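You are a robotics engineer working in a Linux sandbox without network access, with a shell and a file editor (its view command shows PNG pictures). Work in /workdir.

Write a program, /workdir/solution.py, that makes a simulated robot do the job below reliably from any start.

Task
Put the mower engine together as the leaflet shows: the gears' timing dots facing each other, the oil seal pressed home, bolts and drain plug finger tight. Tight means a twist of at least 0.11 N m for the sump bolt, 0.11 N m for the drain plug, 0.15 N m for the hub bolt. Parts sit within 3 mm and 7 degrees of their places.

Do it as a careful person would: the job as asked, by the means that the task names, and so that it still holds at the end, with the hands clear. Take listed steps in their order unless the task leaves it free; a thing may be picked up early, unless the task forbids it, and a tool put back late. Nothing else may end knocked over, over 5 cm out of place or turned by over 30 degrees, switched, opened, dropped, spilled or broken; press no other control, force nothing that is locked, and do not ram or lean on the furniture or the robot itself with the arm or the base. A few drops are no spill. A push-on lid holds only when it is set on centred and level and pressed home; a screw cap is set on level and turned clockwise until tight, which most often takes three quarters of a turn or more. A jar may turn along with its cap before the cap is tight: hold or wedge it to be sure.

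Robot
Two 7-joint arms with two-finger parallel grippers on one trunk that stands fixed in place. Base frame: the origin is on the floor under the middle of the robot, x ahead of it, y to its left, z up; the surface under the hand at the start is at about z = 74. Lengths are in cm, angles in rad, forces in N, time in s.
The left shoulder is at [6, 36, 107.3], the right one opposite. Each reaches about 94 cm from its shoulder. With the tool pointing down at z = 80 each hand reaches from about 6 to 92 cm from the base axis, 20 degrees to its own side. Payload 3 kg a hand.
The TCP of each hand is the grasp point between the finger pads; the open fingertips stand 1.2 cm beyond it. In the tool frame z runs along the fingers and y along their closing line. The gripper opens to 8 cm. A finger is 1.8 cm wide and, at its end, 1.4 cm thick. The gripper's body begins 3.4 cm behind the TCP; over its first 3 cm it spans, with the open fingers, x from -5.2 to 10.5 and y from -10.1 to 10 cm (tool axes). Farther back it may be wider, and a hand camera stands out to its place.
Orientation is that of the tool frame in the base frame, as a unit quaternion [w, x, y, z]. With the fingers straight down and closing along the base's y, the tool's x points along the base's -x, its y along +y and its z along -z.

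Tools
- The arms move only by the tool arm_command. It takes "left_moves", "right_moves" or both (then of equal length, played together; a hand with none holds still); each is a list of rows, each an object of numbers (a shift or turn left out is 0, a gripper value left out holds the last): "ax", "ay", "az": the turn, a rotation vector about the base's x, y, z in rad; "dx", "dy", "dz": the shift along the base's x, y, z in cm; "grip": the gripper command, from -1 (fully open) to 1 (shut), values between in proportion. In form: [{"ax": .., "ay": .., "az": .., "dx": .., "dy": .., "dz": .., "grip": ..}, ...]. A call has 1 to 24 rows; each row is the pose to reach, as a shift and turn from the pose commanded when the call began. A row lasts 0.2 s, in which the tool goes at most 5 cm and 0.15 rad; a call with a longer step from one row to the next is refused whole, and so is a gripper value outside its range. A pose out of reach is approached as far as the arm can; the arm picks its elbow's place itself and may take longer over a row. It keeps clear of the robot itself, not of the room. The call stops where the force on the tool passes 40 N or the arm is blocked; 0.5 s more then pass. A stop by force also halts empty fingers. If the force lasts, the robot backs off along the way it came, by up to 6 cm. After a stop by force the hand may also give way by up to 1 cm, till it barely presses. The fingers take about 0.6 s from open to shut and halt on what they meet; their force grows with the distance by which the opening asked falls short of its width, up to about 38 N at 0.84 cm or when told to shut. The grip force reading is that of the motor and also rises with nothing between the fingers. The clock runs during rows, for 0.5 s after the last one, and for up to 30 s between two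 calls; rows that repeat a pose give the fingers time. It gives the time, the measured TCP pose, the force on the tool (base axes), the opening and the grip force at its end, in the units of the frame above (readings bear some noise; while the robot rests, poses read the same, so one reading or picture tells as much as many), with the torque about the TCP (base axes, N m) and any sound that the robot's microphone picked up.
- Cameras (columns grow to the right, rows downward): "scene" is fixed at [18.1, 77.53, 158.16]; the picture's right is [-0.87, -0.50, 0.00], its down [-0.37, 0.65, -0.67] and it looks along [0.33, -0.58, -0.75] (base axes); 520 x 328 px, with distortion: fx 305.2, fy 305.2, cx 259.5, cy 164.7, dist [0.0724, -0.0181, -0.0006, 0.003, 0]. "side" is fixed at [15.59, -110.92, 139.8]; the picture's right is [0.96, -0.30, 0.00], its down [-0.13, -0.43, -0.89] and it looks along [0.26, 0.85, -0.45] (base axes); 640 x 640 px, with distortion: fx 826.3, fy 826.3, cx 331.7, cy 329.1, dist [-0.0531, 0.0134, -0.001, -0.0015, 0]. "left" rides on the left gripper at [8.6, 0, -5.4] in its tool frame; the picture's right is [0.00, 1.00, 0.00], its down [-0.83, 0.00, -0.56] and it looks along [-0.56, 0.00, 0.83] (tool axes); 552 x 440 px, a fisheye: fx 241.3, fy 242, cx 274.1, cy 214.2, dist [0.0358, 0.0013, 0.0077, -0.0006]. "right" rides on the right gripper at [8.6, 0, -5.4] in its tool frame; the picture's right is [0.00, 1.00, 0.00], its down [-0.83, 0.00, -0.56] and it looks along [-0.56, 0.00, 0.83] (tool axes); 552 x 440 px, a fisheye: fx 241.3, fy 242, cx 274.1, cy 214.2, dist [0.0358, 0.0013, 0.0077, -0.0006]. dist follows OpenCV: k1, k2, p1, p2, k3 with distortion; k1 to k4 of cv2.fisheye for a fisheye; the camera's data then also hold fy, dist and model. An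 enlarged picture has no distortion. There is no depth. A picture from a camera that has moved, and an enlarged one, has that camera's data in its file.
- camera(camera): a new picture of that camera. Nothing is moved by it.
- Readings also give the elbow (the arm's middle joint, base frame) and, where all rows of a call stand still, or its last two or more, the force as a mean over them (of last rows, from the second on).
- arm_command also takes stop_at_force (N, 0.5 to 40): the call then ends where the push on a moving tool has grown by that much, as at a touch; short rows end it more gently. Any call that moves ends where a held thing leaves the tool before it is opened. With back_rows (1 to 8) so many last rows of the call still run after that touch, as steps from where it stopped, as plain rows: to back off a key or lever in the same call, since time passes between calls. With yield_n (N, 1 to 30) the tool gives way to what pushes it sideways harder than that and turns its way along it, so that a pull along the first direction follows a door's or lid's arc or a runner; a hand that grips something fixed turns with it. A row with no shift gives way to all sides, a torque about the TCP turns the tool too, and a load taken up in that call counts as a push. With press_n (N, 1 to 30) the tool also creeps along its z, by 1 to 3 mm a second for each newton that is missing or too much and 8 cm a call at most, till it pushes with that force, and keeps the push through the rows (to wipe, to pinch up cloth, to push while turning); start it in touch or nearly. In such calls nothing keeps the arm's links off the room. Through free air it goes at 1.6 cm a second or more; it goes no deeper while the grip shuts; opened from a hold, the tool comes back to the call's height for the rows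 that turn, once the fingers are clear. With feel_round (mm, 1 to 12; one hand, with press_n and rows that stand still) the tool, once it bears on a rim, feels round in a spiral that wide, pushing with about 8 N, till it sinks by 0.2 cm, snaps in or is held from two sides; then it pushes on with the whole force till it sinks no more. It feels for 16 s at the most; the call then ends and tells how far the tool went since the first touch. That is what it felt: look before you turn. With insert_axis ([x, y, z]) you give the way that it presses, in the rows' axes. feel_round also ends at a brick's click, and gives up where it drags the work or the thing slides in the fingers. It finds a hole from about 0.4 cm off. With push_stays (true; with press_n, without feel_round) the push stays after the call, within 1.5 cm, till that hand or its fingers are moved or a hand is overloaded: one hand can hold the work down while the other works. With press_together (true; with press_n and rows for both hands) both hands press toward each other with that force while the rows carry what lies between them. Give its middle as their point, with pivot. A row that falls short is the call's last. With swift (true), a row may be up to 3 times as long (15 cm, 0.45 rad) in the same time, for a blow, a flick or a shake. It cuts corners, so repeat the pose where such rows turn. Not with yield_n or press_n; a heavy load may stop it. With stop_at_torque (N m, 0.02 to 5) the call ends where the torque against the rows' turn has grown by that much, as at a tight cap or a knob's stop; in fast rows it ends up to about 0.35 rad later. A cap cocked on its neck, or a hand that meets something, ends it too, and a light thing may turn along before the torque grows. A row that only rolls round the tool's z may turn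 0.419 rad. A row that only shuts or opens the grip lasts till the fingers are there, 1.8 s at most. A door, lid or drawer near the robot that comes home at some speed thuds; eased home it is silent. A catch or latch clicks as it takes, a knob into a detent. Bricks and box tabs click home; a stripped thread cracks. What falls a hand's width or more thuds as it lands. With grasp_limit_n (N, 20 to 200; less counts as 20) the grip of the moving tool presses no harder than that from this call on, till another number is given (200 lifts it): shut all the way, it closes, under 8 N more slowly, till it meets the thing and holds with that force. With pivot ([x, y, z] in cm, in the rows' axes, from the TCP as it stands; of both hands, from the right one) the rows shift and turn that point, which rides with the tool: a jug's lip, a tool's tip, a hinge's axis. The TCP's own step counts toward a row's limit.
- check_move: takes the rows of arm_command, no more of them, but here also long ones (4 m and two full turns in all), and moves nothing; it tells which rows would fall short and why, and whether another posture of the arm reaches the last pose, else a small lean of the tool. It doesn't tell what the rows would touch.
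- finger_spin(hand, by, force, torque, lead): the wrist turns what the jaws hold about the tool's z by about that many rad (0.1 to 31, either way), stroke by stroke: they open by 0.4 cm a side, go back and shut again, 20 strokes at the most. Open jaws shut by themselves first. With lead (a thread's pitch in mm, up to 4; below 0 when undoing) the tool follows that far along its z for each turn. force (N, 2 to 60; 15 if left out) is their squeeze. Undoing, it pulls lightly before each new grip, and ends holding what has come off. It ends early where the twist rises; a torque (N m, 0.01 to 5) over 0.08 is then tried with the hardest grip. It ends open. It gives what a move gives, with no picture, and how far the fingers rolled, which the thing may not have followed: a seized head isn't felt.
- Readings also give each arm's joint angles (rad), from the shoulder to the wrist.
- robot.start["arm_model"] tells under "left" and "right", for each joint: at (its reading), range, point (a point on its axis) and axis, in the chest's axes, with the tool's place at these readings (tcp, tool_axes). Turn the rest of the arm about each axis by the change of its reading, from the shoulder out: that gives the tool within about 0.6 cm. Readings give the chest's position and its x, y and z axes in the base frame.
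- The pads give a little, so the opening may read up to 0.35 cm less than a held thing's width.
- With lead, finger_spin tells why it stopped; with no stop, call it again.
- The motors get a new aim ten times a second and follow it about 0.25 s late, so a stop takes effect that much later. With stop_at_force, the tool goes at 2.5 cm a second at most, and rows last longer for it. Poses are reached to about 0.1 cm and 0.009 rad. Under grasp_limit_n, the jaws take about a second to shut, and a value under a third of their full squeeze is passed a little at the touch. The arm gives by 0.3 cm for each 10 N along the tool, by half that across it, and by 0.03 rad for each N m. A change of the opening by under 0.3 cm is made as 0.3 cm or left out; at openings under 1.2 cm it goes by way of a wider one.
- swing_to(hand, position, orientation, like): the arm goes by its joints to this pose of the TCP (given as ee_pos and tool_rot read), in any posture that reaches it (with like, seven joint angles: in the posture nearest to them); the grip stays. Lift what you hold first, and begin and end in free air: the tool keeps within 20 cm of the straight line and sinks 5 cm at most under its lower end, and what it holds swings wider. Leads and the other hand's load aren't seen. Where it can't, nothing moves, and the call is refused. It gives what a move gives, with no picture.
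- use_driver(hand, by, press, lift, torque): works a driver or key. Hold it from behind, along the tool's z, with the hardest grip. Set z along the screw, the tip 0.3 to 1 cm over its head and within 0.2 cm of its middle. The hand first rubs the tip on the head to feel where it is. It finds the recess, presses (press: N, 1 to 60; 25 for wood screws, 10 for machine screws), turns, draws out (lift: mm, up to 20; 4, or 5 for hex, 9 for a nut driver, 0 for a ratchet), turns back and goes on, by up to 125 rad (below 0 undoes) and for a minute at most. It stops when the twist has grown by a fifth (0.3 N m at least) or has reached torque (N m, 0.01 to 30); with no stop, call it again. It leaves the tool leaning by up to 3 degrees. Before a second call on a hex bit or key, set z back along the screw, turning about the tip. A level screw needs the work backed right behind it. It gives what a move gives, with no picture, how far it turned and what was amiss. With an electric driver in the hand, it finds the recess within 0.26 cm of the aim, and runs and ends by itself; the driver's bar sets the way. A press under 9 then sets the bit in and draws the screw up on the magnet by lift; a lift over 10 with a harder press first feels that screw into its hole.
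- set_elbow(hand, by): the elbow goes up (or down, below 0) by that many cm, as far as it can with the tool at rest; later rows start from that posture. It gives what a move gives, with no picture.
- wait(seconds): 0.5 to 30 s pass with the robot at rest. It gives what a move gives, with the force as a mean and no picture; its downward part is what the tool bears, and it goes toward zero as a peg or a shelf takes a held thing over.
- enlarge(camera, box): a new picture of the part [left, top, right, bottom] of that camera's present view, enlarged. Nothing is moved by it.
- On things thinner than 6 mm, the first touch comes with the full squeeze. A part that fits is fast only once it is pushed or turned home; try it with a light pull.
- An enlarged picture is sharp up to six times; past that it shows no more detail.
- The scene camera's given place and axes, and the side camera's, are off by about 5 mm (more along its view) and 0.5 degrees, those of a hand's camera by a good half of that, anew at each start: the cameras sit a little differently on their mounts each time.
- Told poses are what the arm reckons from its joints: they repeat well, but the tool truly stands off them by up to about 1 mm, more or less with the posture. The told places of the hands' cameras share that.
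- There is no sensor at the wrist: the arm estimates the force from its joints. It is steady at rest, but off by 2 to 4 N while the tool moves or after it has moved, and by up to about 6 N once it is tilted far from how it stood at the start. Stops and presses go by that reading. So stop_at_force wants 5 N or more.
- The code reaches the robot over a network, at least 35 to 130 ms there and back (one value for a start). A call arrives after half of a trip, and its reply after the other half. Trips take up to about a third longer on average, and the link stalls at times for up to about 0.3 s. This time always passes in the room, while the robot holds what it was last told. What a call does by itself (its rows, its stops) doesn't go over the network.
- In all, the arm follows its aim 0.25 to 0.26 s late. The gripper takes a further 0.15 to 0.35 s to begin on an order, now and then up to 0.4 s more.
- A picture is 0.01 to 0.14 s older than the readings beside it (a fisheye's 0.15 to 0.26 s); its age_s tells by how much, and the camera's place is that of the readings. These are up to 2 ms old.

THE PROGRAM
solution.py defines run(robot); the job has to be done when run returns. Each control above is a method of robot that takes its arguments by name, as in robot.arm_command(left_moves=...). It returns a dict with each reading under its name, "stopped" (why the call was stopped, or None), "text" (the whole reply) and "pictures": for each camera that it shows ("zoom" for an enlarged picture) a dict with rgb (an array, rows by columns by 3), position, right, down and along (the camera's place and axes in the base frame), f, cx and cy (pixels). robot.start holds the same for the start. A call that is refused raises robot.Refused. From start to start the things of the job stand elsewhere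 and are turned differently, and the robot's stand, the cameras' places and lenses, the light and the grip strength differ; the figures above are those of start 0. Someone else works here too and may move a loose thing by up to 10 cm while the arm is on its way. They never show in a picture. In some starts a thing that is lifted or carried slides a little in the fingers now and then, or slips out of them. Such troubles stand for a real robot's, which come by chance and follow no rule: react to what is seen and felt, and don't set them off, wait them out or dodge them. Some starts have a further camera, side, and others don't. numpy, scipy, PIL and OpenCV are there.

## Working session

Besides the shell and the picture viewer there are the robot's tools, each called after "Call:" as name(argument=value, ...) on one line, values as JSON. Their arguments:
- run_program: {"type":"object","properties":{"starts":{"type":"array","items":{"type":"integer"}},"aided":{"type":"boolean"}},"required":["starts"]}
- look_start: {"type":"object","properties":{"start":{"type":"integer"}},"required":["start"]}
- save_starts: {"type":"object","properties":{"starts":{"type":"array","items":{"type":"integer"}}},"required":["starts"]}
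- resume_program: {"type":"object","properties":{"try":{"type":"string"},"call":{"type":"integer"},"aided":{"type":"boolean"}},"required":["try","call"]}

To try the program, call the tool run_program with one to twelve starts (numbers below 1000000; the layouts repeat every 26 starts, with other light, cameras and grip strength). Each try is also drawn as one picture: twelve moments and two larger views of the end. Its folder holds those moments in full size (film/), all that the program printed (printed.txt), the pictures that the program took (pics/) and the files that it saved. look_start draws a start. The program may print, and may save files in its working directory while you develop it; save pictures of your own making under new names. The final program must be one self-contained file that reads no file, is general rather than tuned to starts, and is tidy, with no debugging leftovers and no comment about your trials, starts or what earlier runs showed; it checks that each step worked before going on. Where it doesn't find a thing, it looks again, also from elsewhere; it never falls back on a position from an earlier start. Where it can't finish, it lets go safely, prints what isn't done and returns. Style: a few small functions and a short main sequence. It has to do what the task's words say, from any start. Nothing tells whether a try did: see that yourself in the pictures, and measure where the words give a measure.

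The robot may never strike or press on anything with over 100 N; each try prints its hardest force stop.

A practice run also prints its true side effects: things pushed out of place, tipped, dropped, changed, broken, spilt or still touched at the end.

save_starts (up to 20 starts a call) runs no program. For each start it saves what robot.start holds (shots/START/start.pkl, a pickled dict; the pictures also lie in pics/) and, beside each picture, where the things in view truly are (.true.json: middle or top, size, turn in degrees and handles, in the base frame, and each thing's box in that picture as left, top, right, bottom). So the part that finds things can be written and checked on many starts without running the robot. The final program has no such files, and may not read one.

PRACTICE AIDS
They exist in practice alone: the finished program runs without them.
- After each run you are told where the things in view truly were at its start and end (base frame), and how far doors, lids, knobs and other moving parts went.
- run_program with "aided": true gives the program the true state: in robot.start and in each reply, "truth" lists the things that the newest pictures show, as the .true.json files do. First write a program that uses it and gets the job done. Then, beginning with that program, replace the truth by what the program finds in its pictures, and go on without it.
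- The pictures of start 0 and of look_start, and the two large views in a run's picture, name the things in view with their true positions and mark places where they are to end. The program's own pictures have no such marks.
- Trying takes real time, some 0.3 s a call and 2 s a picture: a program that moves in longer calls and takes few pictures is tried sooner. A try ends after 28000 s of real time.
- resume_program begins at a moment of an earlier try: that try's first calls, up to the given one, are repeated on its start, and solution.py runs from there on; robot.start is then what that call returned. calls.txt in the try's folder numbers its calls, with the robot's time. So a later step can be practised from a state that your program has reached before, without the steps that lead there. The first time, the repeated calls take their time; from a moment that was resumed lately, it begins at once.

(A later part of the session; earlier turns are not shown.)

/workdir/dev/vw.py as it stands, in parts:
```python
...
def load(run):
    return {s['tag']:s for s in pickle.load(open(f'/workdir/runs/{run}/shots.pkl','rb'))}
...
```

```bash
cd /workdir; ls; ls runs dev; cat dev/base.py; cat runs/010_start0/printed.txt | head -150
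```

```text
dev
pics
runs
shots
solution.py
start0
dev:
ba.py
base.py
mont.py
t1.py
t2.py
t3.py
t4.py
t5.py
t6.py
vw.py

runs:
002_start1
003_start0
004_start0
005_start0
006_start0
007_start0
008_start0
009_start0
010_start0
import numpy as np, cv2, pickle, math
from scipy.spatial.transform import Rotation as Rot
DOWN=np.diag([-1.,1.,-1.])
def rz(a): return Rot.from_rotvec([0,0,a]).as_matrix()
def rv(v): return Rot.from_rotvec(v).as_matrix()
def qmat(q): return Rot.from_quat([q[1],q[2],q[3],q[0]]).as_matrix()
def project(c,P):
    P=np.asarray(P,float); d=P-c['position']
    x,y,z=d@c['right'],d@c['down'],d@c['along']
    m=c.get('model')
    if m=='fisheye':
        r=np.hypot(x,y); t=np.arctan2(r,z); k=c['dist']
        td=t*(1+k[0]*t**2+k[1]*t**4+k[2]*t**6+k[3]*t**8); s=td/np.maximum(r,1e-9)
        a,b=x*s,y*s
    else:
        a,b=x/z,y/z
        if m=='radial':
            k=c['dist']; r2=a*a+b*b; g=1+k[0]*r2+k[1]*r2**2+k[4]*r2**3
            a,b=a*g+2*k[2]*a*b+k[3]*(r2+2*a*a), b*g+k[2]*(r2+2*b*b)+2*k[3]*a*b
    return np.stack([c['f']*a+c['cx'],c.get('fy',c['f'])*b+c['cy']],-1)
def notes(r):
    return [l for l in r['text'].split('\n') if not l.startswith(('left_','right_','t:','chest','stops so')) and 'joints allow' not in l]
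class Bot:
    def __init__(s,robot):
        s.r=robot; s.take(robot.start if "left_ee_pos" in robot.start else robot.wait(seconds=.5))
    def take(s,r):
        s.last=r
        s.p={h:np.array(r[h+'_ee_pos']) for h in('left','right')}
        s.R={h:qmat(r[h+'_tool_rot']) for h in('left','right')}
        return r
    def rel(s,h,d,w=(0,0,0),grip=None,step=4.,hold=0,say=False,**kw):
        d=np.array(d,float); w=np.array(w,float)
        n=max(1,math.ceil(max(np.linalg.norm(d)/step,np.linalg.norm(w)/.14)))
        k=0
        while k<n:
            m=min(24-hold,n-k)
            rows=[dict(zip(('dx','dy','dz','ax','ay','az'),map(float,np.r_[d,w]*i/n))) for i in list(range(1,m+1))+[m]*hold]
            if grip is not None:
                for r in rows: r['grip']=grip
            r=s.take(s.r.arm_command(**{h+'_moves':rows},**kw)); k+=m
            extra=notes(r)
            if extra or say: print('  >',h,r['t'],s.p[h],r[h+'_wrist_force'],r[h+'_ft_torque'],r[h+'_opening'],r[h+'_grasp_force'],extra)
            if r['stopped']: break
        return r
    def move(s,h,p=None,R=None,fine=0,**kw):
        p=s.p[h] if p is None else np.array(p,float); R=s.R[h] if R is None else R
        for i in range(1+fine):
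            d=p-s.p[h]; w=Rot.from_matrix(R@s.R[h].T).as_rotvec()
            if i and np.linalg.norm(d)<.025 and np.linalg.norm(w)<.003: break
            pass
            r=s.rel(h,d,w,**kw)
        return r
    def grip(s,h,w,**kw): return s.rel(h,[0,0,0],grip=float(np.clip(1-w/4,-1,1)),**kw)
    def truth(s,name):
        r=s.last if s.last.get('truth') else s.r.camera(camera='scene')
        print('TRUTH',[(t['name'],t['centre'],t['yaw'],t['tilt']) for t in r.get('truth',[]) if name.rstrip('0123456789') in t['name']])
    def cam(s,h): return s.r.camera(camera=h)['pictures'][h]
    def zoom(s,h,c,P,half=46):
        u,v=project(c,P)
        H,W=c['rgb'].shape[:2]
        u=min(max(u,half),W-half); v=min(max(v,half),H-half)
        r=s.r.enlarge(camera=h,box=[int(u-half),int(v-half),int(u+half),int(v+half)])
        return r['pictures']['zoom']
CAM=np.array([8.6,0,-5.4]); ALONG=np.array([-0.5625,0,0.8268])
SHOTS=[]
def rec(b,h,c,tag):
    SHOTS.append(dict(c=c,h=h,tag=tag,p=np.array(b.last[h+'_ee_pos']),q=np.array(b.last[h+'_tool_rot']),j=np.array(b.last[h+'_joint angles']),cp=b.p[h].copy(),cR=b.R[h].copy(),open=b.last[h+'_opening']))
def dump(): pickle.dump(SHOTS,open('shots.pkl','wb'))
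def shot(b,h,tag,zs=()):
    c=b.cam(h); rec(b,h,c,tag+'_full')
    for i,(P,half) in enumerate(zs):
        rec(b,h,b.zoom(h,c,P,half),f'{tag}_{i}')
    return c
def ori(yaw,tilt=0,roll=0): return rz(yaw)@rv([0,tilt,0])@rv([roll,0,0])@DOWN
def aim(P,R,d,off=0.):
    a=rv([0,-off,0])@ALONG
    return np.array(P,float)-R@(d*a+CAM)
C0=np.array([53.02,2.81,74.])
def tr(b,name,cam='scene'):
    r=b.r.camera(camera=cam)
    return [t for t in r.get('truth',[]) if name in t['name']]
D=math.radians
def yaw_of(R): return math.atan2(-R[0,1],R[1,1])
def go(b,h,p,yaw,tilt=0,grip=None):
    """unwrapped yaw in about [-3.9,1.7]"""
    y0=yaw_of(b.R[h]); az=math.atan2(b.p[h][1]-(36 if h=='left' else -36),b.p[h][0]-6)
    q7=b.last[h+'_joint angles'][6]; y0+=2*math.pi*round((q7+az-y0)/(2*math.pi))
    if abs(yaw-y0)>2.8: b.move(h,(b.p[h]+p)/2,ori((yaw+y0)/2))
    b.move(h,p,ori(yaw,tilt),grip=grip)
def pick(b,h,P,z,yaw,w,tag,half=60,tilt=0,up=25,**kw):
    P=np.array([P[0],P[1],74.]); R=ori(yaw,tilt)
    b.move(h,[b.p[h][0],b.p[h][1],max(b.p[h][2],99)]); go(b,h,P+[0,0,25],yaw,tilt,grip=1-w/4)
    b.move(h,P+[0,0,max(z+4,9)],R); b.move(h,P+[0,0,z+2],R,stop_at_force=8); shot(b,h,tag+'_pre',[(P+[0,0,z-1],half)])
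    b.move(h,P+[0,0,z],R,fine=1,stop_at_force=8); b.grip(h,0,say=True,**kw)
    b.rel(h,[0,0,2],step=.7)
    b.move(h,P+[0,0,up],R); shot(b,h,tag+'_held',[(b.p[h]+[0,0,-1],half)])
def put(b,h,xy,z0,z1,yaw,w,tag,half=60,f=7,tilt=0,push=0,up=25):
    P=C0+[xy[0],xy[1],0]; R=ori(yaw,tilt)
    go(b,h,P+[0,0,up],yaw,tilt); b.move(h,P+[0,0,z0],R,fine=1,stop_at_force=8); shot(b,h,tag+'_over',[(b.p[h]+[0,0,-2],half)]); b.truth(tag)
    b.rel(h,[0,0,z1-z0],step=.4,stop_at_force=f,say=True); b.truth(tag)
    if push:
        for k in push: b.rel(h,[0,0,-1.5],step=.15,stop_at_force=k,say=True); b.truth(tag)
    shot(b,h,tag+'_down',[(b.p[h]+[0,0,-1],half)])
    b.grip(h,w,say=True); b.rel(h,[0,0,5]); shot(b,h,tag+'_after',[(P+[0,0,z1],half)]); b.truth(tag)
    b.move(h,P+[0,0,25],R)
  > right 304.0 [56.81  9.41 98.73] [2.5, 0.9, 0.7] [-0.05, 0.3, 0.02] 2.21 0.0 ['right hand out of reach, approached as far as the arm can: row 8 (row 8: joint 7 at its end (1 is at the shoulder); short by 0.5 cm and 0.087 rad)']
  > right 304.9 [56.81  9.41 98.73] [2.6, 0.7, 0.8] [-0.03, 0.31, 0.03] 2.21 0.1 ['right hand out of reach, approached as far as the arm can: row 1 (row 1: joint 7 at its end (1 is at the shoulder); short by 0.5 cm and 0.14 rad)']
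  > right 319.8 [ 48.87 -23.76 100.01] [1.8, -0.9, -0.4] [0.06, 0.13, -0.14] 2.21 0.0 ['right hand out of reach, approached as far as the arm can: row 6 (row 6: joint 2, 7 at its end (1 is at the shoulder); short by 0.9 cm and 0.105 rad)']
  > right 320.8 [ 48.48 -24.35  99.19] [2.0, -0.1, 1.0] [-0.01, 0.18, 0.06] 2.21 0.0 ['right hand out of reach, approached as far as the arm can: row 1 (row 1: joint 2, 7 at its end (1 is at the shoulder); short by 2.6 cm and 0.017 rad)']
  > right 322.5 [ 48.43 -24.35 100.02] [1.7, 0.3, 1.5] [-0.08, 0.25, -0.15] 2.21 0.0 ['right hand out of reach, approached as far as the arm can: row 1 (row 1: joint 2, 7 at its end (1 is at the shoulder); short by 0.9 cm and 0.14 rad)']
  > right 323.4 [ 48.26 -24.93  99.48] [1.2, 0.5, 0.3] [-0.05, 0.36, 0.06] 2.21 0.1 ['right hand out of reach, approached as far as the arm can: row 1 (row 1: joint 2, 7 at its end (1 is at the shoulder); short by 3.0 cm and 0.017 rad)']
  > right 332.7 [ 50.44 -28.39 100.06] [2.2, 0.7, -0.6] [-0.09, 0.39, -0.25] 2.21 0.1 ['right hand out of reach, approached as far as the arm can: row 1 (row 1: joint 2, 7 at its end (1 is at the shoulder); short by 0.8 cm and 0.052 rad)']
  > right 343.9 [64.07 -8.6  89.32] [1.9, 0.6, -0.8] [-0.14, 0.26, -0.08] 2.21 0.0 ['right hand out of reach, approached as far as the arm can: row 7 (row 7: joint 7 at its end (1 is at the shoulder); short by 0.5 cm and 0.0 rad)']
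  > right 344.8 [64.   -8.56 91.67] [1.0, 0.8, -0.6] [-0.29, 0.14, -0.09] 2.21 0.1 ['right hand out of reach, approached as far as the arm can: row 1 (row 1: joint 7 at its end (1 is at the shoulder); short by 1.2 cm and 0.0 rad)']
  > right 345.6 [64.06 -8.66 91.63] [0.4, 1.1, -0.8] [-0.15, 0.02, -0.06] 2.21 0.2 ['right hand out of reach, approached as far as the arm can: row 1 (row 1: joint 7 at its end (1 is at the shoulder); short by 0.5 cm and 0.14 rad)']
  > right 370.0 [ 58.2   -3.48 100.06] [1.9, 0.4, 1.7] [-0.07, 0.31, -0.03] 2.21 0.1 ['right hand out of reach, approached as far as the arm can: row 7 (row 7: joint 2, 7 at its end (1 is at the shoulder); short by 2.1 cm and 0.14 rad)']
  > right 383.9 [ 36.74  -8.19 100.06] [2.3, -0.2, -0.7] [0.2, 0.17, -0.18] 2.21 0.1 ['right hand out of reach, approached as far as the arm can: row 4 (row 4: joint 2, 7 at its end (1 is at the shoulder); short by 0.5 cm and 0.157 rad)']
  > right 384.9 [36.61 -8.45 98.92] [2.2, 0.5, -0.2] [-0.08, 0.29, -0.02] 2.21 0.1 ['right hand out of reach, approached as far as the arm can: row 1 (row 1: joint 2, 7 at its end (1 is at the shoulder); short by 2.5 cm and 0.0 rad)']
  > right 396.9 [ 43.94  -8.86 100.  ] [2.4, -0.1, 1.2] [-0.01, 0.22, -0.1] 2.21 0.2 ['right hand out of reach, approached as far as the arm can: row 4 (row 4: joint 2, 7 at its end (1 is at the shoulder); short by 0.6 cm and 0.035 rad)']
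  > right 397.7 [43.99 -9.15 99.79] [0.9, -0.2, 0.3] [-0.08, 0.31, -0.01] 2.21 0.1 ['right hand out of reach, approached as far as the arm can: row 1 (row 1: joint 2, 7 at its end (1 is at the shoulder); short by 3.4 cm and 0.0 rad)']
  > right 399.4 [ 43.9   -9.17 100.1 ] [0.5, -0.6, 0.4] [0.04, 0.06, -0.08] 2.21 0.1 ['right hand out of reach, approached as far as the arm can: row 1 (row 1: joint 2, 7 at its end (1 is at the shoulder); short by 1.7 cm and 0.122 rad)']
  > right 400.2 [43.96 -9.48 99.99] [0.9, 0.2, 0.4] [0.09, 0.27, 0.0] 2.21 0.0 ['right hand out of reach, approached as far as the arm can: row 1 (row 1: joint 2, 7 at its end (1 is at the shoulder); short by 3.2 cm and 0.0 rad)']
  > right 408.2 [ 58.48 -12.58  99.95] [1.3, 1.4, 0.1] [-0.1, 0.28, -0.09] 2.21 0.1 ['right hand out of reach, approached as far as the arm can: row 2 (row 2: joint 7 at its end (1 is at the shoulder); short by 2.1 cm and 0.122 rad)']
  > right 422.4 [ 34.49 -26.62 100.06] [1.7, 2.1, 1.2] [-0.25, 0.35, -0.2] 2.21 0.0 ['right hand out of reach, approached as far as the arm can: row 2 (row 2: joint 2, 7 at its end (1 is at the shoulder); short by 0.5 cm and 0.087 rad)']
  > right 423.2 [ 34.48 -26.71  99.98] [1.1, 2.7, 1.5] [-0.53, 0.26, -0.01] 2.21 0.1 ['right hand out of reach, approached as far as the arm can: row 1 (row 1: joint 2, 7 at its end (1 is at the shoulder); short by 3.8 cm and 0.0 rad)']
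  > right 431.2 [ 47.58 -15.92  99.95] [1.1, 2.1, 1.5] [-0.32, 0.22, -0.12] 2.21 0.1 ['right hand out of reach, approached as far as the arm can: row 3 (row 3: joint 7 at its end (1 is at the shoulder); short by 0.5 cm and 0.035 rad)']
  > right 431.9 [ 47.89 -16.11 100.24] [1.1, 0.9, 0.6] [-0.12, 0.29, -0.25] 2.21 0.1 ['right hand out of reach, approached as far as the arm can: row 1 (row 1: joint 2, 7 at its end (1 is at the shoulder); short by 3.0 cm and 0.0 rad)']
  > right 433.6 [ 47.86 -16.14 100.01] [0.8, 1.0, 0.6] [-0.18, 0.14, -0.12] 2.21 0.1 ['right hand out of reach, approached as far as the arm can: row 1 (row 1: joint 2, 7 at its end (1 is at the shoulder); short by 2.2 cm and 0.14 rad)']
  > right 436.1 [ 50.39 -12.47 101.79] [0.9, 0.3, 0.3] [-0.13, 0.22, 0.07] 2.21 0.0 ['right hand out of reach, approached as far as the arm can: row 2 (row 2: joint 2, 7 at its end (1 is at the shoulder); short by 2.5 cm and 0.0 rad)']
  > right 437.9 [ 50.39 -12.45 100.01] [1.3, 1.1, 0.9] [-0.18, 0.21, -0.19] 2.21 0.0 ['right hand out of reach, approached as far as the arm can: row 1 (row 1: joint 2, 7 at its end (1 is at the shoulder); short by 1.8 cm and 0.14 rad)']
  > right 438.7 [ 50.63 -12.49  99.9 ] [1.1, 2.0, 0.9] [-0.21, 0.38, -0.15] 2.21 0.1 ['right hand out of reach, approached as far as the arm can: row 1 (row 1: joint 2, 7 at its end (1 is at the shoulder); short by 3.7 cm and 0.0 rad)']
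  > right 440.9 [ 50.55 -12.14 100.02] [1.5, 0.9, 1.0] [-0.12, 0.09, -0.21] 0.0 29.7 ['right hand out of reach, approached as far as the arm can: row 1 (row 1: joint 2, 7 at its end (1 is at the shoulder); short by 2.7 cm and 0.122 rad)']
  > right 451.6 [51.14 -3.43 83.57] [2.2, -0.2, 0.1] [0.09, 0.2, -0.25] 0.0 28.8 ["stopped in row 10 (right hand): the force on the tool changed by as much as was asked; the commanded pose now lies on the row's line, as far along as the tool got"]
  > right 453.9 [51.25 -3.4  83.43] [1.1, 4.0, 14.3] [0.39, 0.15, -0.08] 0.0 30.0 []
TRUTH [('dowel pin', [75.2, -19.3, 75.2], -74.0, 0), ('dowel pin', [52.6, -8.2, 74.5], -34.0, 90)]
  > right 456.3 [51.25 -3.4  83.42] [-1.2, 2.4, 29.3] [0.41, 0.37, -0.06] 0.0 29.7 []
TRUTH [('dowel pin', [75.2, -19.3, 75.2], -74.0, 0), ('dowel pin', [52.6, -8.2, 74.5], -34.0, 90)]
  > right 458.1 [51.35 -3.38 83.45] [4.3, 1.3, 1.7] [-0.3, 0.41, -0.21] 0.74 1.8 ['stopped in row 6 (right hand): the force on the tool passed its limit at 42 N (the readings are from after the stop); the commanded pose is now the measured one']
TRUTH [('dowel pin', [75.2, -19.3, 75.2], -74.0, 0), ('dowel pin', [52.6, -8.2, 74.5], -34.0, 90)]
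  > right 461.2 [ 51.2   -3.   100.08] [1.5, 0.3, 1.6] [0.0, 0.25, -0.02] 0.0 0.0 ['right hand out of reach, approached as far as the arm can: row 1 (row 1: joint 7 at its end (1 is at the shoulder); short by 0.4 cm and 0.07 rad)']
  > right 462.0 [ 51.12  -2.89 100.01] [1.7, 0.7, 0.7] [-0.17, 0.44, -0.04] 0.0 0.1 ['right hand out of reach, approached as far as the arm can: row 1 (row 1: joint 7 at its end (1 is at the shoulder); short by 0.8 cm and 0.14 rad)']
  > right 475.0 [52.22 13.88 83.41] [1.2, 1.6, 0.8] [-0.45, 0.23, 0.03] 0.0 0.1 ["stopped in row 10 (right hand): the force on the tool changed by as much as was asked; the commanded pose now lies on the row's line, as far along as the tool got"]
  > right 477.4 [52.24 13.88 83.4 ] [-1.9, 1.2, 14.1] [-0.42, 0.38, 0.03] 0.02 1.7 []
TRUTH [('dowel pin', [75.2, -19.3, 75.2], -74.0, 0), ('dowel pin', [52.6, -8.2, 74.5], -34.0, 90)]
  > right 479.7 [52.26 13.88 83.4 ] [-3.8, -1.5, 30.2] [-0.38, 0.67, 0.03] 0.05 2.5 []
TRUTH [('dowel pin', [75.2, -19.3, 75.2], -74.0, 0), ('dowel pin', [52.6, -8.2, 74.5], -34.0, 90)]
  > right 481.5 [52.36 13.91 83.39] [0.5, -0.8, 4.3] [-0.09, 0.34, -0.07] 0.0 0.1 ['stopped in row 6 (right hand): the force on the tool passed its limit at 42 N (the readings are from after the stop); the commanded pose is now the measured one']
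TRUTH [('dowel pin', [75.2, -19.3, 75.2], -74.0, 0), ('dowel pin', [52.6, -8.2, 74.5], -34.0, 90)]
  > right 483.2 [52.3  13.92 92.21] [1.9, 2.1, 0.1] [-0.41, 0.29, -0.22] 0.0 0.0 ['right hand out of reach, approached as far as the arm can: row 2 (row 2: joint 7 at its end (1 is at the shoulder); short by 2.9 cm and 0.0 rad)']
  > right 484.5 [52.31 13.93 92.22] [1.7, 2.0, 0.0] [-0.4, 0.27, -0.23] 3.0 0.1 ['right hand out of reach, approached as far as the arm can: row 1 (row 1: joint 7 at its end (1 is at the shoulder); short by 1.9 cm and 0.14 rad)']
  > right 485.3 [52.31 13.93 92.22] [2.0, 2.2, -0.1] [-0.41, 0.29, -0.23] 3.0 0.1 ['right hand out of reach, approached as far as the arm can: row 1 (row 1: joint 7 at its end (1 is at the shoulder); short by 1.9 cm and 0.14 rad)']
  > right 486.1 [52.31 13.93 92.22] [1.9, 1.9, 0.3] [-0.37, 0.28, -0.24] 3.0 0.1 ['right hand out of reach, approached as far as the arm can: row 1 (row 1: joint 7 at its end (1 is at the shoulder); short by 2.0 cm and 0.14 rad)']
  > right 487.1 [52.31 13.93 92.22] [1.7, 2.0, 0.2] [-0.39, 0.25, -0.22] 3.0 0.0 ['right hand out of reach, approached as far as the arm can: row 1 (row 1: joint 7 at its end (1 is at the shoulder); short by 2.0 cm and 0.14 rad)']
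  > right 487.9 [52.31 13.93 92.22] [1.8, 2.1, 0.1] [-0.4, 0.27, -0.23] 3.0 0.0 ['right hand out of reach, approached as far as the arm can: row 1 (row 1: joint 7 at its end (1 is at the shoulder); short by 2.0 cm and 0.14 rad)']
  > right 489.0 [52.31 13.93 92.22] [1.8, 2.1, 0.2] [-0.39, 0.27, -0.22] 0.0 29.6 []
  > right 490.2 [52.28 13.85 93.51] [3.3, 0.7, 1.0] [-0.16, 0.48, -0.11] 0.0 29.4 ['right hand out of reach, approached as far as the arm can: row 3 (row 3: joint 7 at its end (1 is at the shoulder); short by 0.7 cm and 0.0 rad)']
  > right 491.0 [52.28 13.84 93.52] [3.3, 0.8, 1.1] [-0.17, 0.48, -0.11] 0.0 29.6 ['right hand out of reach, approached as far as the arm can: row 1 (row 1: joint 7 at its end (1 is at the shoulder); short by 1.9 cm and 0.14 rad)']
TRUTH [('sump gasket', [61.1, -23.8, 75.3], -90.0, 0)]
  > right 491.9 [52.28 13.84 93.51] [3.3, 0.7, 1.1] [-0.17, 0.48, -0.11] 0.0 29.3 ['right hand out of reach, approached as far as the arm can: row 1 (row 1: joint 7 at its end (1 is at the shoulder); short by 0.6 cm and 0.14 rad)']
  > right 492.7 [52.28 13.84 93.52] [3.4, 0.7, 1.1] [-0.17, 0.49, -0.13] 0.0 29.5 ['right hand out of reach, approached as far as the arm can: row 1 (row 1: joint 7 at its end (1 is at the shoulder); short by 0.7 cm and 0.14 rad)']
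  > right 493.5 [52.28 13.84 93.51] [3.3, 0.9, 0.9] [-0.19, 0.47, -0.12] 0.0 30.2 ['right hand out of reach, approached as far as the arm can: row 1 (row 1: joint 7 at its end (1 is at the shoulder); short by 0.7 cm and 0.14 rad)']
TRUTH [('sump gasket', [61.1, -23.8, 75.3], -90.0, 0)]
  > right 495.6 [52.35 13.82 90.92] [1.8, 0.3, 0.5] [-0.03, 0.29, -0.13] 0.0 29.4 []
TRUTH [('sump gasket', [61.1, -23.8, 75.3], -90.0, 0)]
  > right 497.0 [52.35 13.82 90.93] [2.0, 0.3, 0.5] [-0.03, 0.31, -0.13] 1.99 0.2 []
  > right 497.9 [52.31 13.8  94.57] [1.5, 1.6, 0.9] [-0.06, 0.35, -0.07] 1.99 0.0 ['right hand out of reach, approached as far as the arm can: row 2 (row 2: joint 7 at its end (1 is at the shoulder); short by 1.4 cm and 0.0 rad)']
TRUTH [('sump gasket', [61.1, -23.8, 75.3], -90.0, 0)]
  > right 498.9 [52.33 13.78 94.56] [1.5, 1.5, 0.9] [-0.05, 0.34, -0.07] 1.99 0.0 ['right hand out of reach, approached as far as the arm can: row 1 (row 1: joint 7 at its end (1 is at the shoulder); short by 0.6 cm and 0.14 rad)']
  > right 499.6 [52.28 13.65 94.58] [0.9, 0.7, 1.3] [-0.18, 0.07, 0.06] 1.99 0.0 ['right hand out of reach, approached as far as the arm can: row 1 (row 1: joint 7 at its end (1 is at the shoulder); short by 3.7 cm and 0.087 rad)']
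  > left 508.9 [47.35 42.76 79.61] [-2.7, 0.9, -0.6] [0.26, -0.29, -0.1] 4.39 38.0 []
TRUTH [('sump cover', [46.3, 45.4, 97.8], -100.0, 4)]
  > left 513.3 [ 49.12  31.16 101.  ] [-1.2, 1.1, -6.6] [-0.28, -0.26, -0.02] 4.39 37.7 ['left hand out of reach, approached as far as the arm can: row 4 (row 4: the arm would meet the other arm; short by 2.9 cm and 0.017 rad)']
  > left 514.1 [ 49.11  31.2  101.01] [-1.3, 1.1, -6.6] [-0.29, -0.26, -0.02] 4.39 37.9 ['left hand out of reach, approached as far as the arm can: row 1 (row 1: the arm would meet the other arm; short by 3.6 cm and 0.017 rad)']
  > left 514.9 [ 49.11  31.2  101.01] [-1.3, 1.1, -6.6] [-0.28, -0.27, -0.02] 4.39 37.7 ['left hand out of reach, approached as far as the arm can: row 1 (row 1: the arm would meet the other arm; short by 3.6 cm and 0.017 rad)']
TRUTH [('sump cover', [48.0, 33.7, 97.9], -98.0, 4)]
  > left 518.0 [49.11 31.17 97.15] [0.4, 2.4, -5.0] [-0.24, 0.05, -0.07] 4.39 38.3 ["stopped in row 12 (left hand): the force on the tool changed by as much as was asked (hand on the other arm); the commanded pose now lies on the row's line, as far along as the tool got"]
TRUTH [('sump cover', [48.0, 33.7, 94.0], -98.0, 4)]
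  > left 519.4 [49.12 31.17 97.19] [-0.3, 0.4, -0.3] [-0.08, -0.01, -0.09] 6.0 0.0 ['heard: thud']
  > left 520.3 [ 49.04  31.14 100.52] [-0.5, 1.1, -1.4] [-0.05, -0.06, 0.03] 6.0 0.0 ['left hand out of reach, approached as far as the arm can: row 2 (row 2: the arm would meet the other arm; short by 1.6 cm and 0.0 rad)']
TRUTH [('sump cover', [46.5, 32.2, 76.6], -103.0, 0)]
  > left 521.3 [ 49.06  31.14 100.51] [-0.4, 1.0, -1.4] [-0.03, -0.06, 0.03] 6.0 0.1 ['left hand out of reach, approached as far as the arm can: row 1 (row 1: the arm would meet the other arm; short by 3.6 cm and 0.017 rad)']
TRUTH [('crank gear', [53.0, 2.8, 82.1], -92.0, 0), ('camshaft', [53.0, 8.2, 80.4], -88.0, 0), ('governor gear', [48.0, 6.8, 82.1], 107.0, 0), ('governor spool', [64.6, 13.3, 74.7], 79.0, 0), ('oil strainer', [47.6, -0.7, 82.7], 149.0, 0), ('thrust washer', [53.0, 2.8, 83.3], -97.0, 0), ('dowel pin', [75.2, -19.3, 75.2], -74.0, 0), ('dowel pin', [52.6, -8.2, 74.5], -34.0, 90), ('sump gasket', [61.1, -23.8, 75.3], -90.0, 0), ('sump cover', [46.5, 32.2, 76.6], -103.0, 0), ('drive pulley', [73.2, 25.0, 74.9], 44.0, 0), ('drive hub', [56.5, 26.8, 75.6], -144.0, 0), ('oil seal', [70.3, -2.4, 74.4], -92.0, 0), ('sump bolt', [35.9, -24.2, 74.6], -108.0, 83), ('sump bolt', [35.1, -35.5, 74.6], -31.0, 83), ('sump bolt', [40.7, -7.6, 74.7], 27.0, 83)]
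```

```bash
cd /workdir; cat dev/ba.py; cat dev/vw.py; cat solution.py | sed -n '150,400p'
```

```text
import sys; sys.path.insert(0,'/workdir/dev')
from base import *; from vw import *
from scipy.optimize import least_squares
from scipy.ndimage import map_coordinates, gaussian_filter
np.set_printoptions(precision=3,suppress=True,linewidth=160)
NOM=np.array([[0,1,0],[-.8268,0,-.5625],[-.5625,0,.8268]]).T
def corr(s,he,mode='cam'):
    c=dict(s['c'])
    if mode=='cam':
        A=np.array([c['right'],c['down'],c['along']]).T; u,_,v=np.linalg.svd(A); A=u@v; p=c['position']
    else:
        T=qmat(s['q']); A=T@NOM; p=s['p']+T@CAM
    c['position']=p+A@he[:3]; A=A@rv(he[3:6]); c['right'],c['down'],c['along']=A.T
    return c
def ray(c,uv):
    d=c['right']*(uv[0]-c['cx'])/c['f']+c['down']*(uv[1]-c['cy'])/c['f']+c['along']; return d/np.linalg.norm(d)
def tri(obs):
    A=np.zeros((3,3));b=np.zeros(3)
    for c,uv in obs:
        d=ray(c,uv); M=np.eye(3)-np.outer(d,d); A+=M; b+=M@c['position']
    return np.linalg.solve(A,b)
def onz(c,uv,z):
    d=ray(c,uv); return c['position']+d*(z-c['position'][2])/d[2]
def edges(s,uv,n,L,sig=1.0):
    if 'sm' not in s: s['sm']=gaussian_filter(np.sqrt(s['c']['rgb'].astype('f4')),(sig,sig,0))
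    t=np.arange(-L-1,L+1.01,.5); q=uv[:,None]+n[:,None]*t[:,None]
    pr=np.stack([map_coordinates(s['sm'][...,k],[q[...,1],q[...,0]],order=1,mode='nearest') for k in range(3)],-1)
    g=np.linalg.norm(pr[:,2:]-pr[:,:-2],axis=-1); t=t[1:-1]
    i=np.argmax((g*np.exp(-.5*(t/L)**2*1.5))[:,1:-1],1)+1; r=np.arange(len(uv))
    a,b,c=g[r,i-1],g[r,i],g[r,i+1]; ok=(b>=a)&(b>=c)&(b>.25)
    o=t[i]+.25*np.clip((a-c)/np.minimum(a-2*b+c,-1e-6),-1,1)
    H,W=s['c']['rgb'].shape[:2]
    ok&=(uv[:,0]>L+2)&(uv[:,0]<W-L-3)&(uv[:,1]>L+2)&(uv[:,1]<H-L-3)
    return o,ok
def circ(p,a): return np.stack([p[0]+p[3]*np.cos(a),p[1]+p[3]*np.sin(a),p[2]+0*a],-1)
def draw(c,Ps,col=(0,255,0)):
    im=c['rgb'].copy()
    for P in Ps:
        for u in project(c,P):
            if np.isfinite(u).all() and abs(u).max()<3000: cv2.circle(im,(int(u[0]*16),int(u[1]*16)),6,col,-1,cv2.LINE_AA,4)
    return im
def gn(res,x,scale,it=4,eps=1e-4):
    x=np.array(x,float)
    for _ in range(it):
        r=res(x); J=np.stack([(res(x+eps*e)-r)/eps for e in np.eye(len(x))],1)
        d=np.zeros(len(x))
        for _ in range(8):
            w=1/(1+((r+J@d)/scale)**2); d=-np.linalg.solve(J.T@(J*w[:,None])+1e-6*np.eye(len(x)),J.T@(w*r))
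        x+=d
    return x
def grad(s,sig=1.):
    if 'g' not in s:
        f=np.sqrt(s['c']['rgb'].astype('f4')); f=gaussian_filter(f,(sig,sig,0))
        gy,gx=np.gradient(f,axis=(0,1)); s['g']=np.stack([(gx*gx).sum(-1),(gx*gy).sum(-1),(gy*gy).sum(-1)],-1).astype('f4')
    return s['g']
def hough_rz(V,he,xy,rs,zs,na=48,sat=.5):
    a=np.linspace(0,2*np.pi,na,endpoint=False); acc=np.zeros((len(zs),len(rs))); cnt=acc*0
    R,Z=np.meshgrid(rs,zs)
    for s in V:
        c=corr(s,he); g=grad(s); H,W=g.shape[:2]
        for t in a:
            u=project(c,np.stack([xy[0]+R*np.cos(t),xy[1]+R*np.sin(t),Z],-1)); d=project(c,np.stack([xy[0]+R*np.cos(t+.01),xy[1]+R*np.sin(t+.01),Z],-1))-u
            d/=np.linalg.norm(d,axis=-1,keepdims=True)+1e-9
            G=cv2.remap(g,u[...,0].astype('f4'),u[...,1].astype('f4'),cv2.INTER_LINEAR)
            nn=G[...,0]*d[...,1]**2-2*G[...,1]*d[...,0]*d[...,1]+G[...,2]*d[...,0]**2; tt=G[...,0]+G[...,2]-nn
            v=np.sqrt(np.maximum(nn,0))-2*np.sqrt(np.maximum(tt,0))
            acc+=np.tanh(np.maximum(v,0)/sat); cnt+=(u[...,0]>0)&(u[...,0]<W)&(u[...,1]>0)&(u[...,1]<H)
    return acc/np.maximum(cnt,cnt.max()*.3)
def peaks(A,rs,zs,n=10,z0=0):
    from scipy.ndimage import maximum_filter
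    m=(A==maximum_filter(A,(9,5))); i,j=np.nonzero(m); o=np.argsort(-A[i,j])[:n]
    return ' '.join(f'({rs[j[k]]:.2f},{zs[i[k]]-z0:.2f}:{A[i[k],j[k]]:.2f})' for k in sorted(o,key=lambda k:-i[k]))
import sys,pickle,numpy as np,cv2,re
def load(run):
    return {s['tag']:s for s in pickle.load(open(f'/workdir/runs/{run}/shots.pkl','rb'))}
def mont(ims,cols,size,out='/tmp/m.png',gam=.7,tags=None):
    o=[]
    for i,m in enumerate(ims):
        s=size/max(m.shape[:2]); m=cv2.resize(m,None,fx=s,fy=s,interpolation=cv2.INTER_AREA if s<1 else cv2.INTER_CUBIC)
        m=(255*(np.clip(m,0,255)/255.)**gam).astype('uint8')
        if tags: cv2.putText(m,str(tags[i]),(3,14),0,.5,(255,255,0),1)
        o.append(m)
    h=max(m.shape[0] for m in o); w=max(m.shape[1] for m in o)
    W=np.zeros((h*((len(o)+cols-1)//cols),w*cols,3),'uint8')
    for i,m in enumerate(o): W[i//cols*h:i//cols*h+m.shape[0],i%cols*w:i%cols*w+m.shape[1]]=m
    cv2.imwrite(out,W[...,::-1])
if __name__=='__main__':
    S=load(sys.argv[1]); tags=[t for t in S if re.fullmatch(sys.argv[4],t)]
    mont([S[t]['c']['rgb'] for t in tags],int(sys.argv[2]),int(sys.argv[3]),tags=tags,out=sys.argv[5] if len(sys.argv)>5 else '/tmp/m.png')
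```

```bash
cd /workdir; python3 -c "
import sys; sys.path.insert(0,'dev')
from vw import *
S=load('010_start0'); print(list(S))
"; python3 dev/vw.py 010_start0 4 400 '(plug|seal|bolt)\d_0' ; cat runs/010_start0/calls.txt | head -5; wc -l runs/*/calls.txt
```

```text
['case0_full', 'case0_0', 'case1_full', 'case1_0', 'case2_full', 'case2_0', 'case3_full', 'case3_0', 'case4_full', 'case4_0', 'plug0_full', 'plug0_0', 'plug1_full', 'plug1_0', 'plug2_full', 'plug2_0', 'seal0_full', 'seal0_0', 'seal1_full', 'seal1_0', 'seal2_full', 'seal2_0', 'bolt0_full', 'bolt0_0', 'bolt1_full', 'bolt1_0', 'bolt2_full', 'bolt2_0', 'gask0_full', 'gask0_0', 'gask1_full', 'gask1_0', 'gask2_full', 'gask2_0', 'racks0_full', 'racks0_0', 'racks1_full', 'racks1_0', 'racks2_full', 'racks2_0', 'leaf0_full', 'leaf0_0', 'leaf1_full', 'leaf1_0', 'leaf2_full', 'leaf2_0', 'gasket_pre_full', 'gasket_pre_0', 'gasket_held_full', 'gasket_held_0', 'gasket_over_full', 'gasket_over_0', 'gasket_down_full', 'gasket_down_0', 'gasket_after_full', 'gasket_after_0', 'cover_pre_full', 'cover_pre_0', 'cover_held_full', 'cover_held_0', 'cover_over_full', 'cover_over_0', 'cover_down_full', 'cover_down_0', 'cover_after_full', 'cover_after_0']
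1 0.8 s arm_command
2 0.8 s camera
3 0.9 s enlarge
4 1.0 s enlarge
5 2.2 s arm_command
    8 runs/003_start0/calls.txt
   38 runs/004_start0/calls.txt
  259 runs/005_start0/calls.txt
   91 runs/006_start0/calls.txt
  279 runs/007_start0/calls.txt
   25 runs/008_start0/calls.txt
  280 runs/009_start0/calls.txt
  460 runs/010_start0/calls.txt
 1440 total
```

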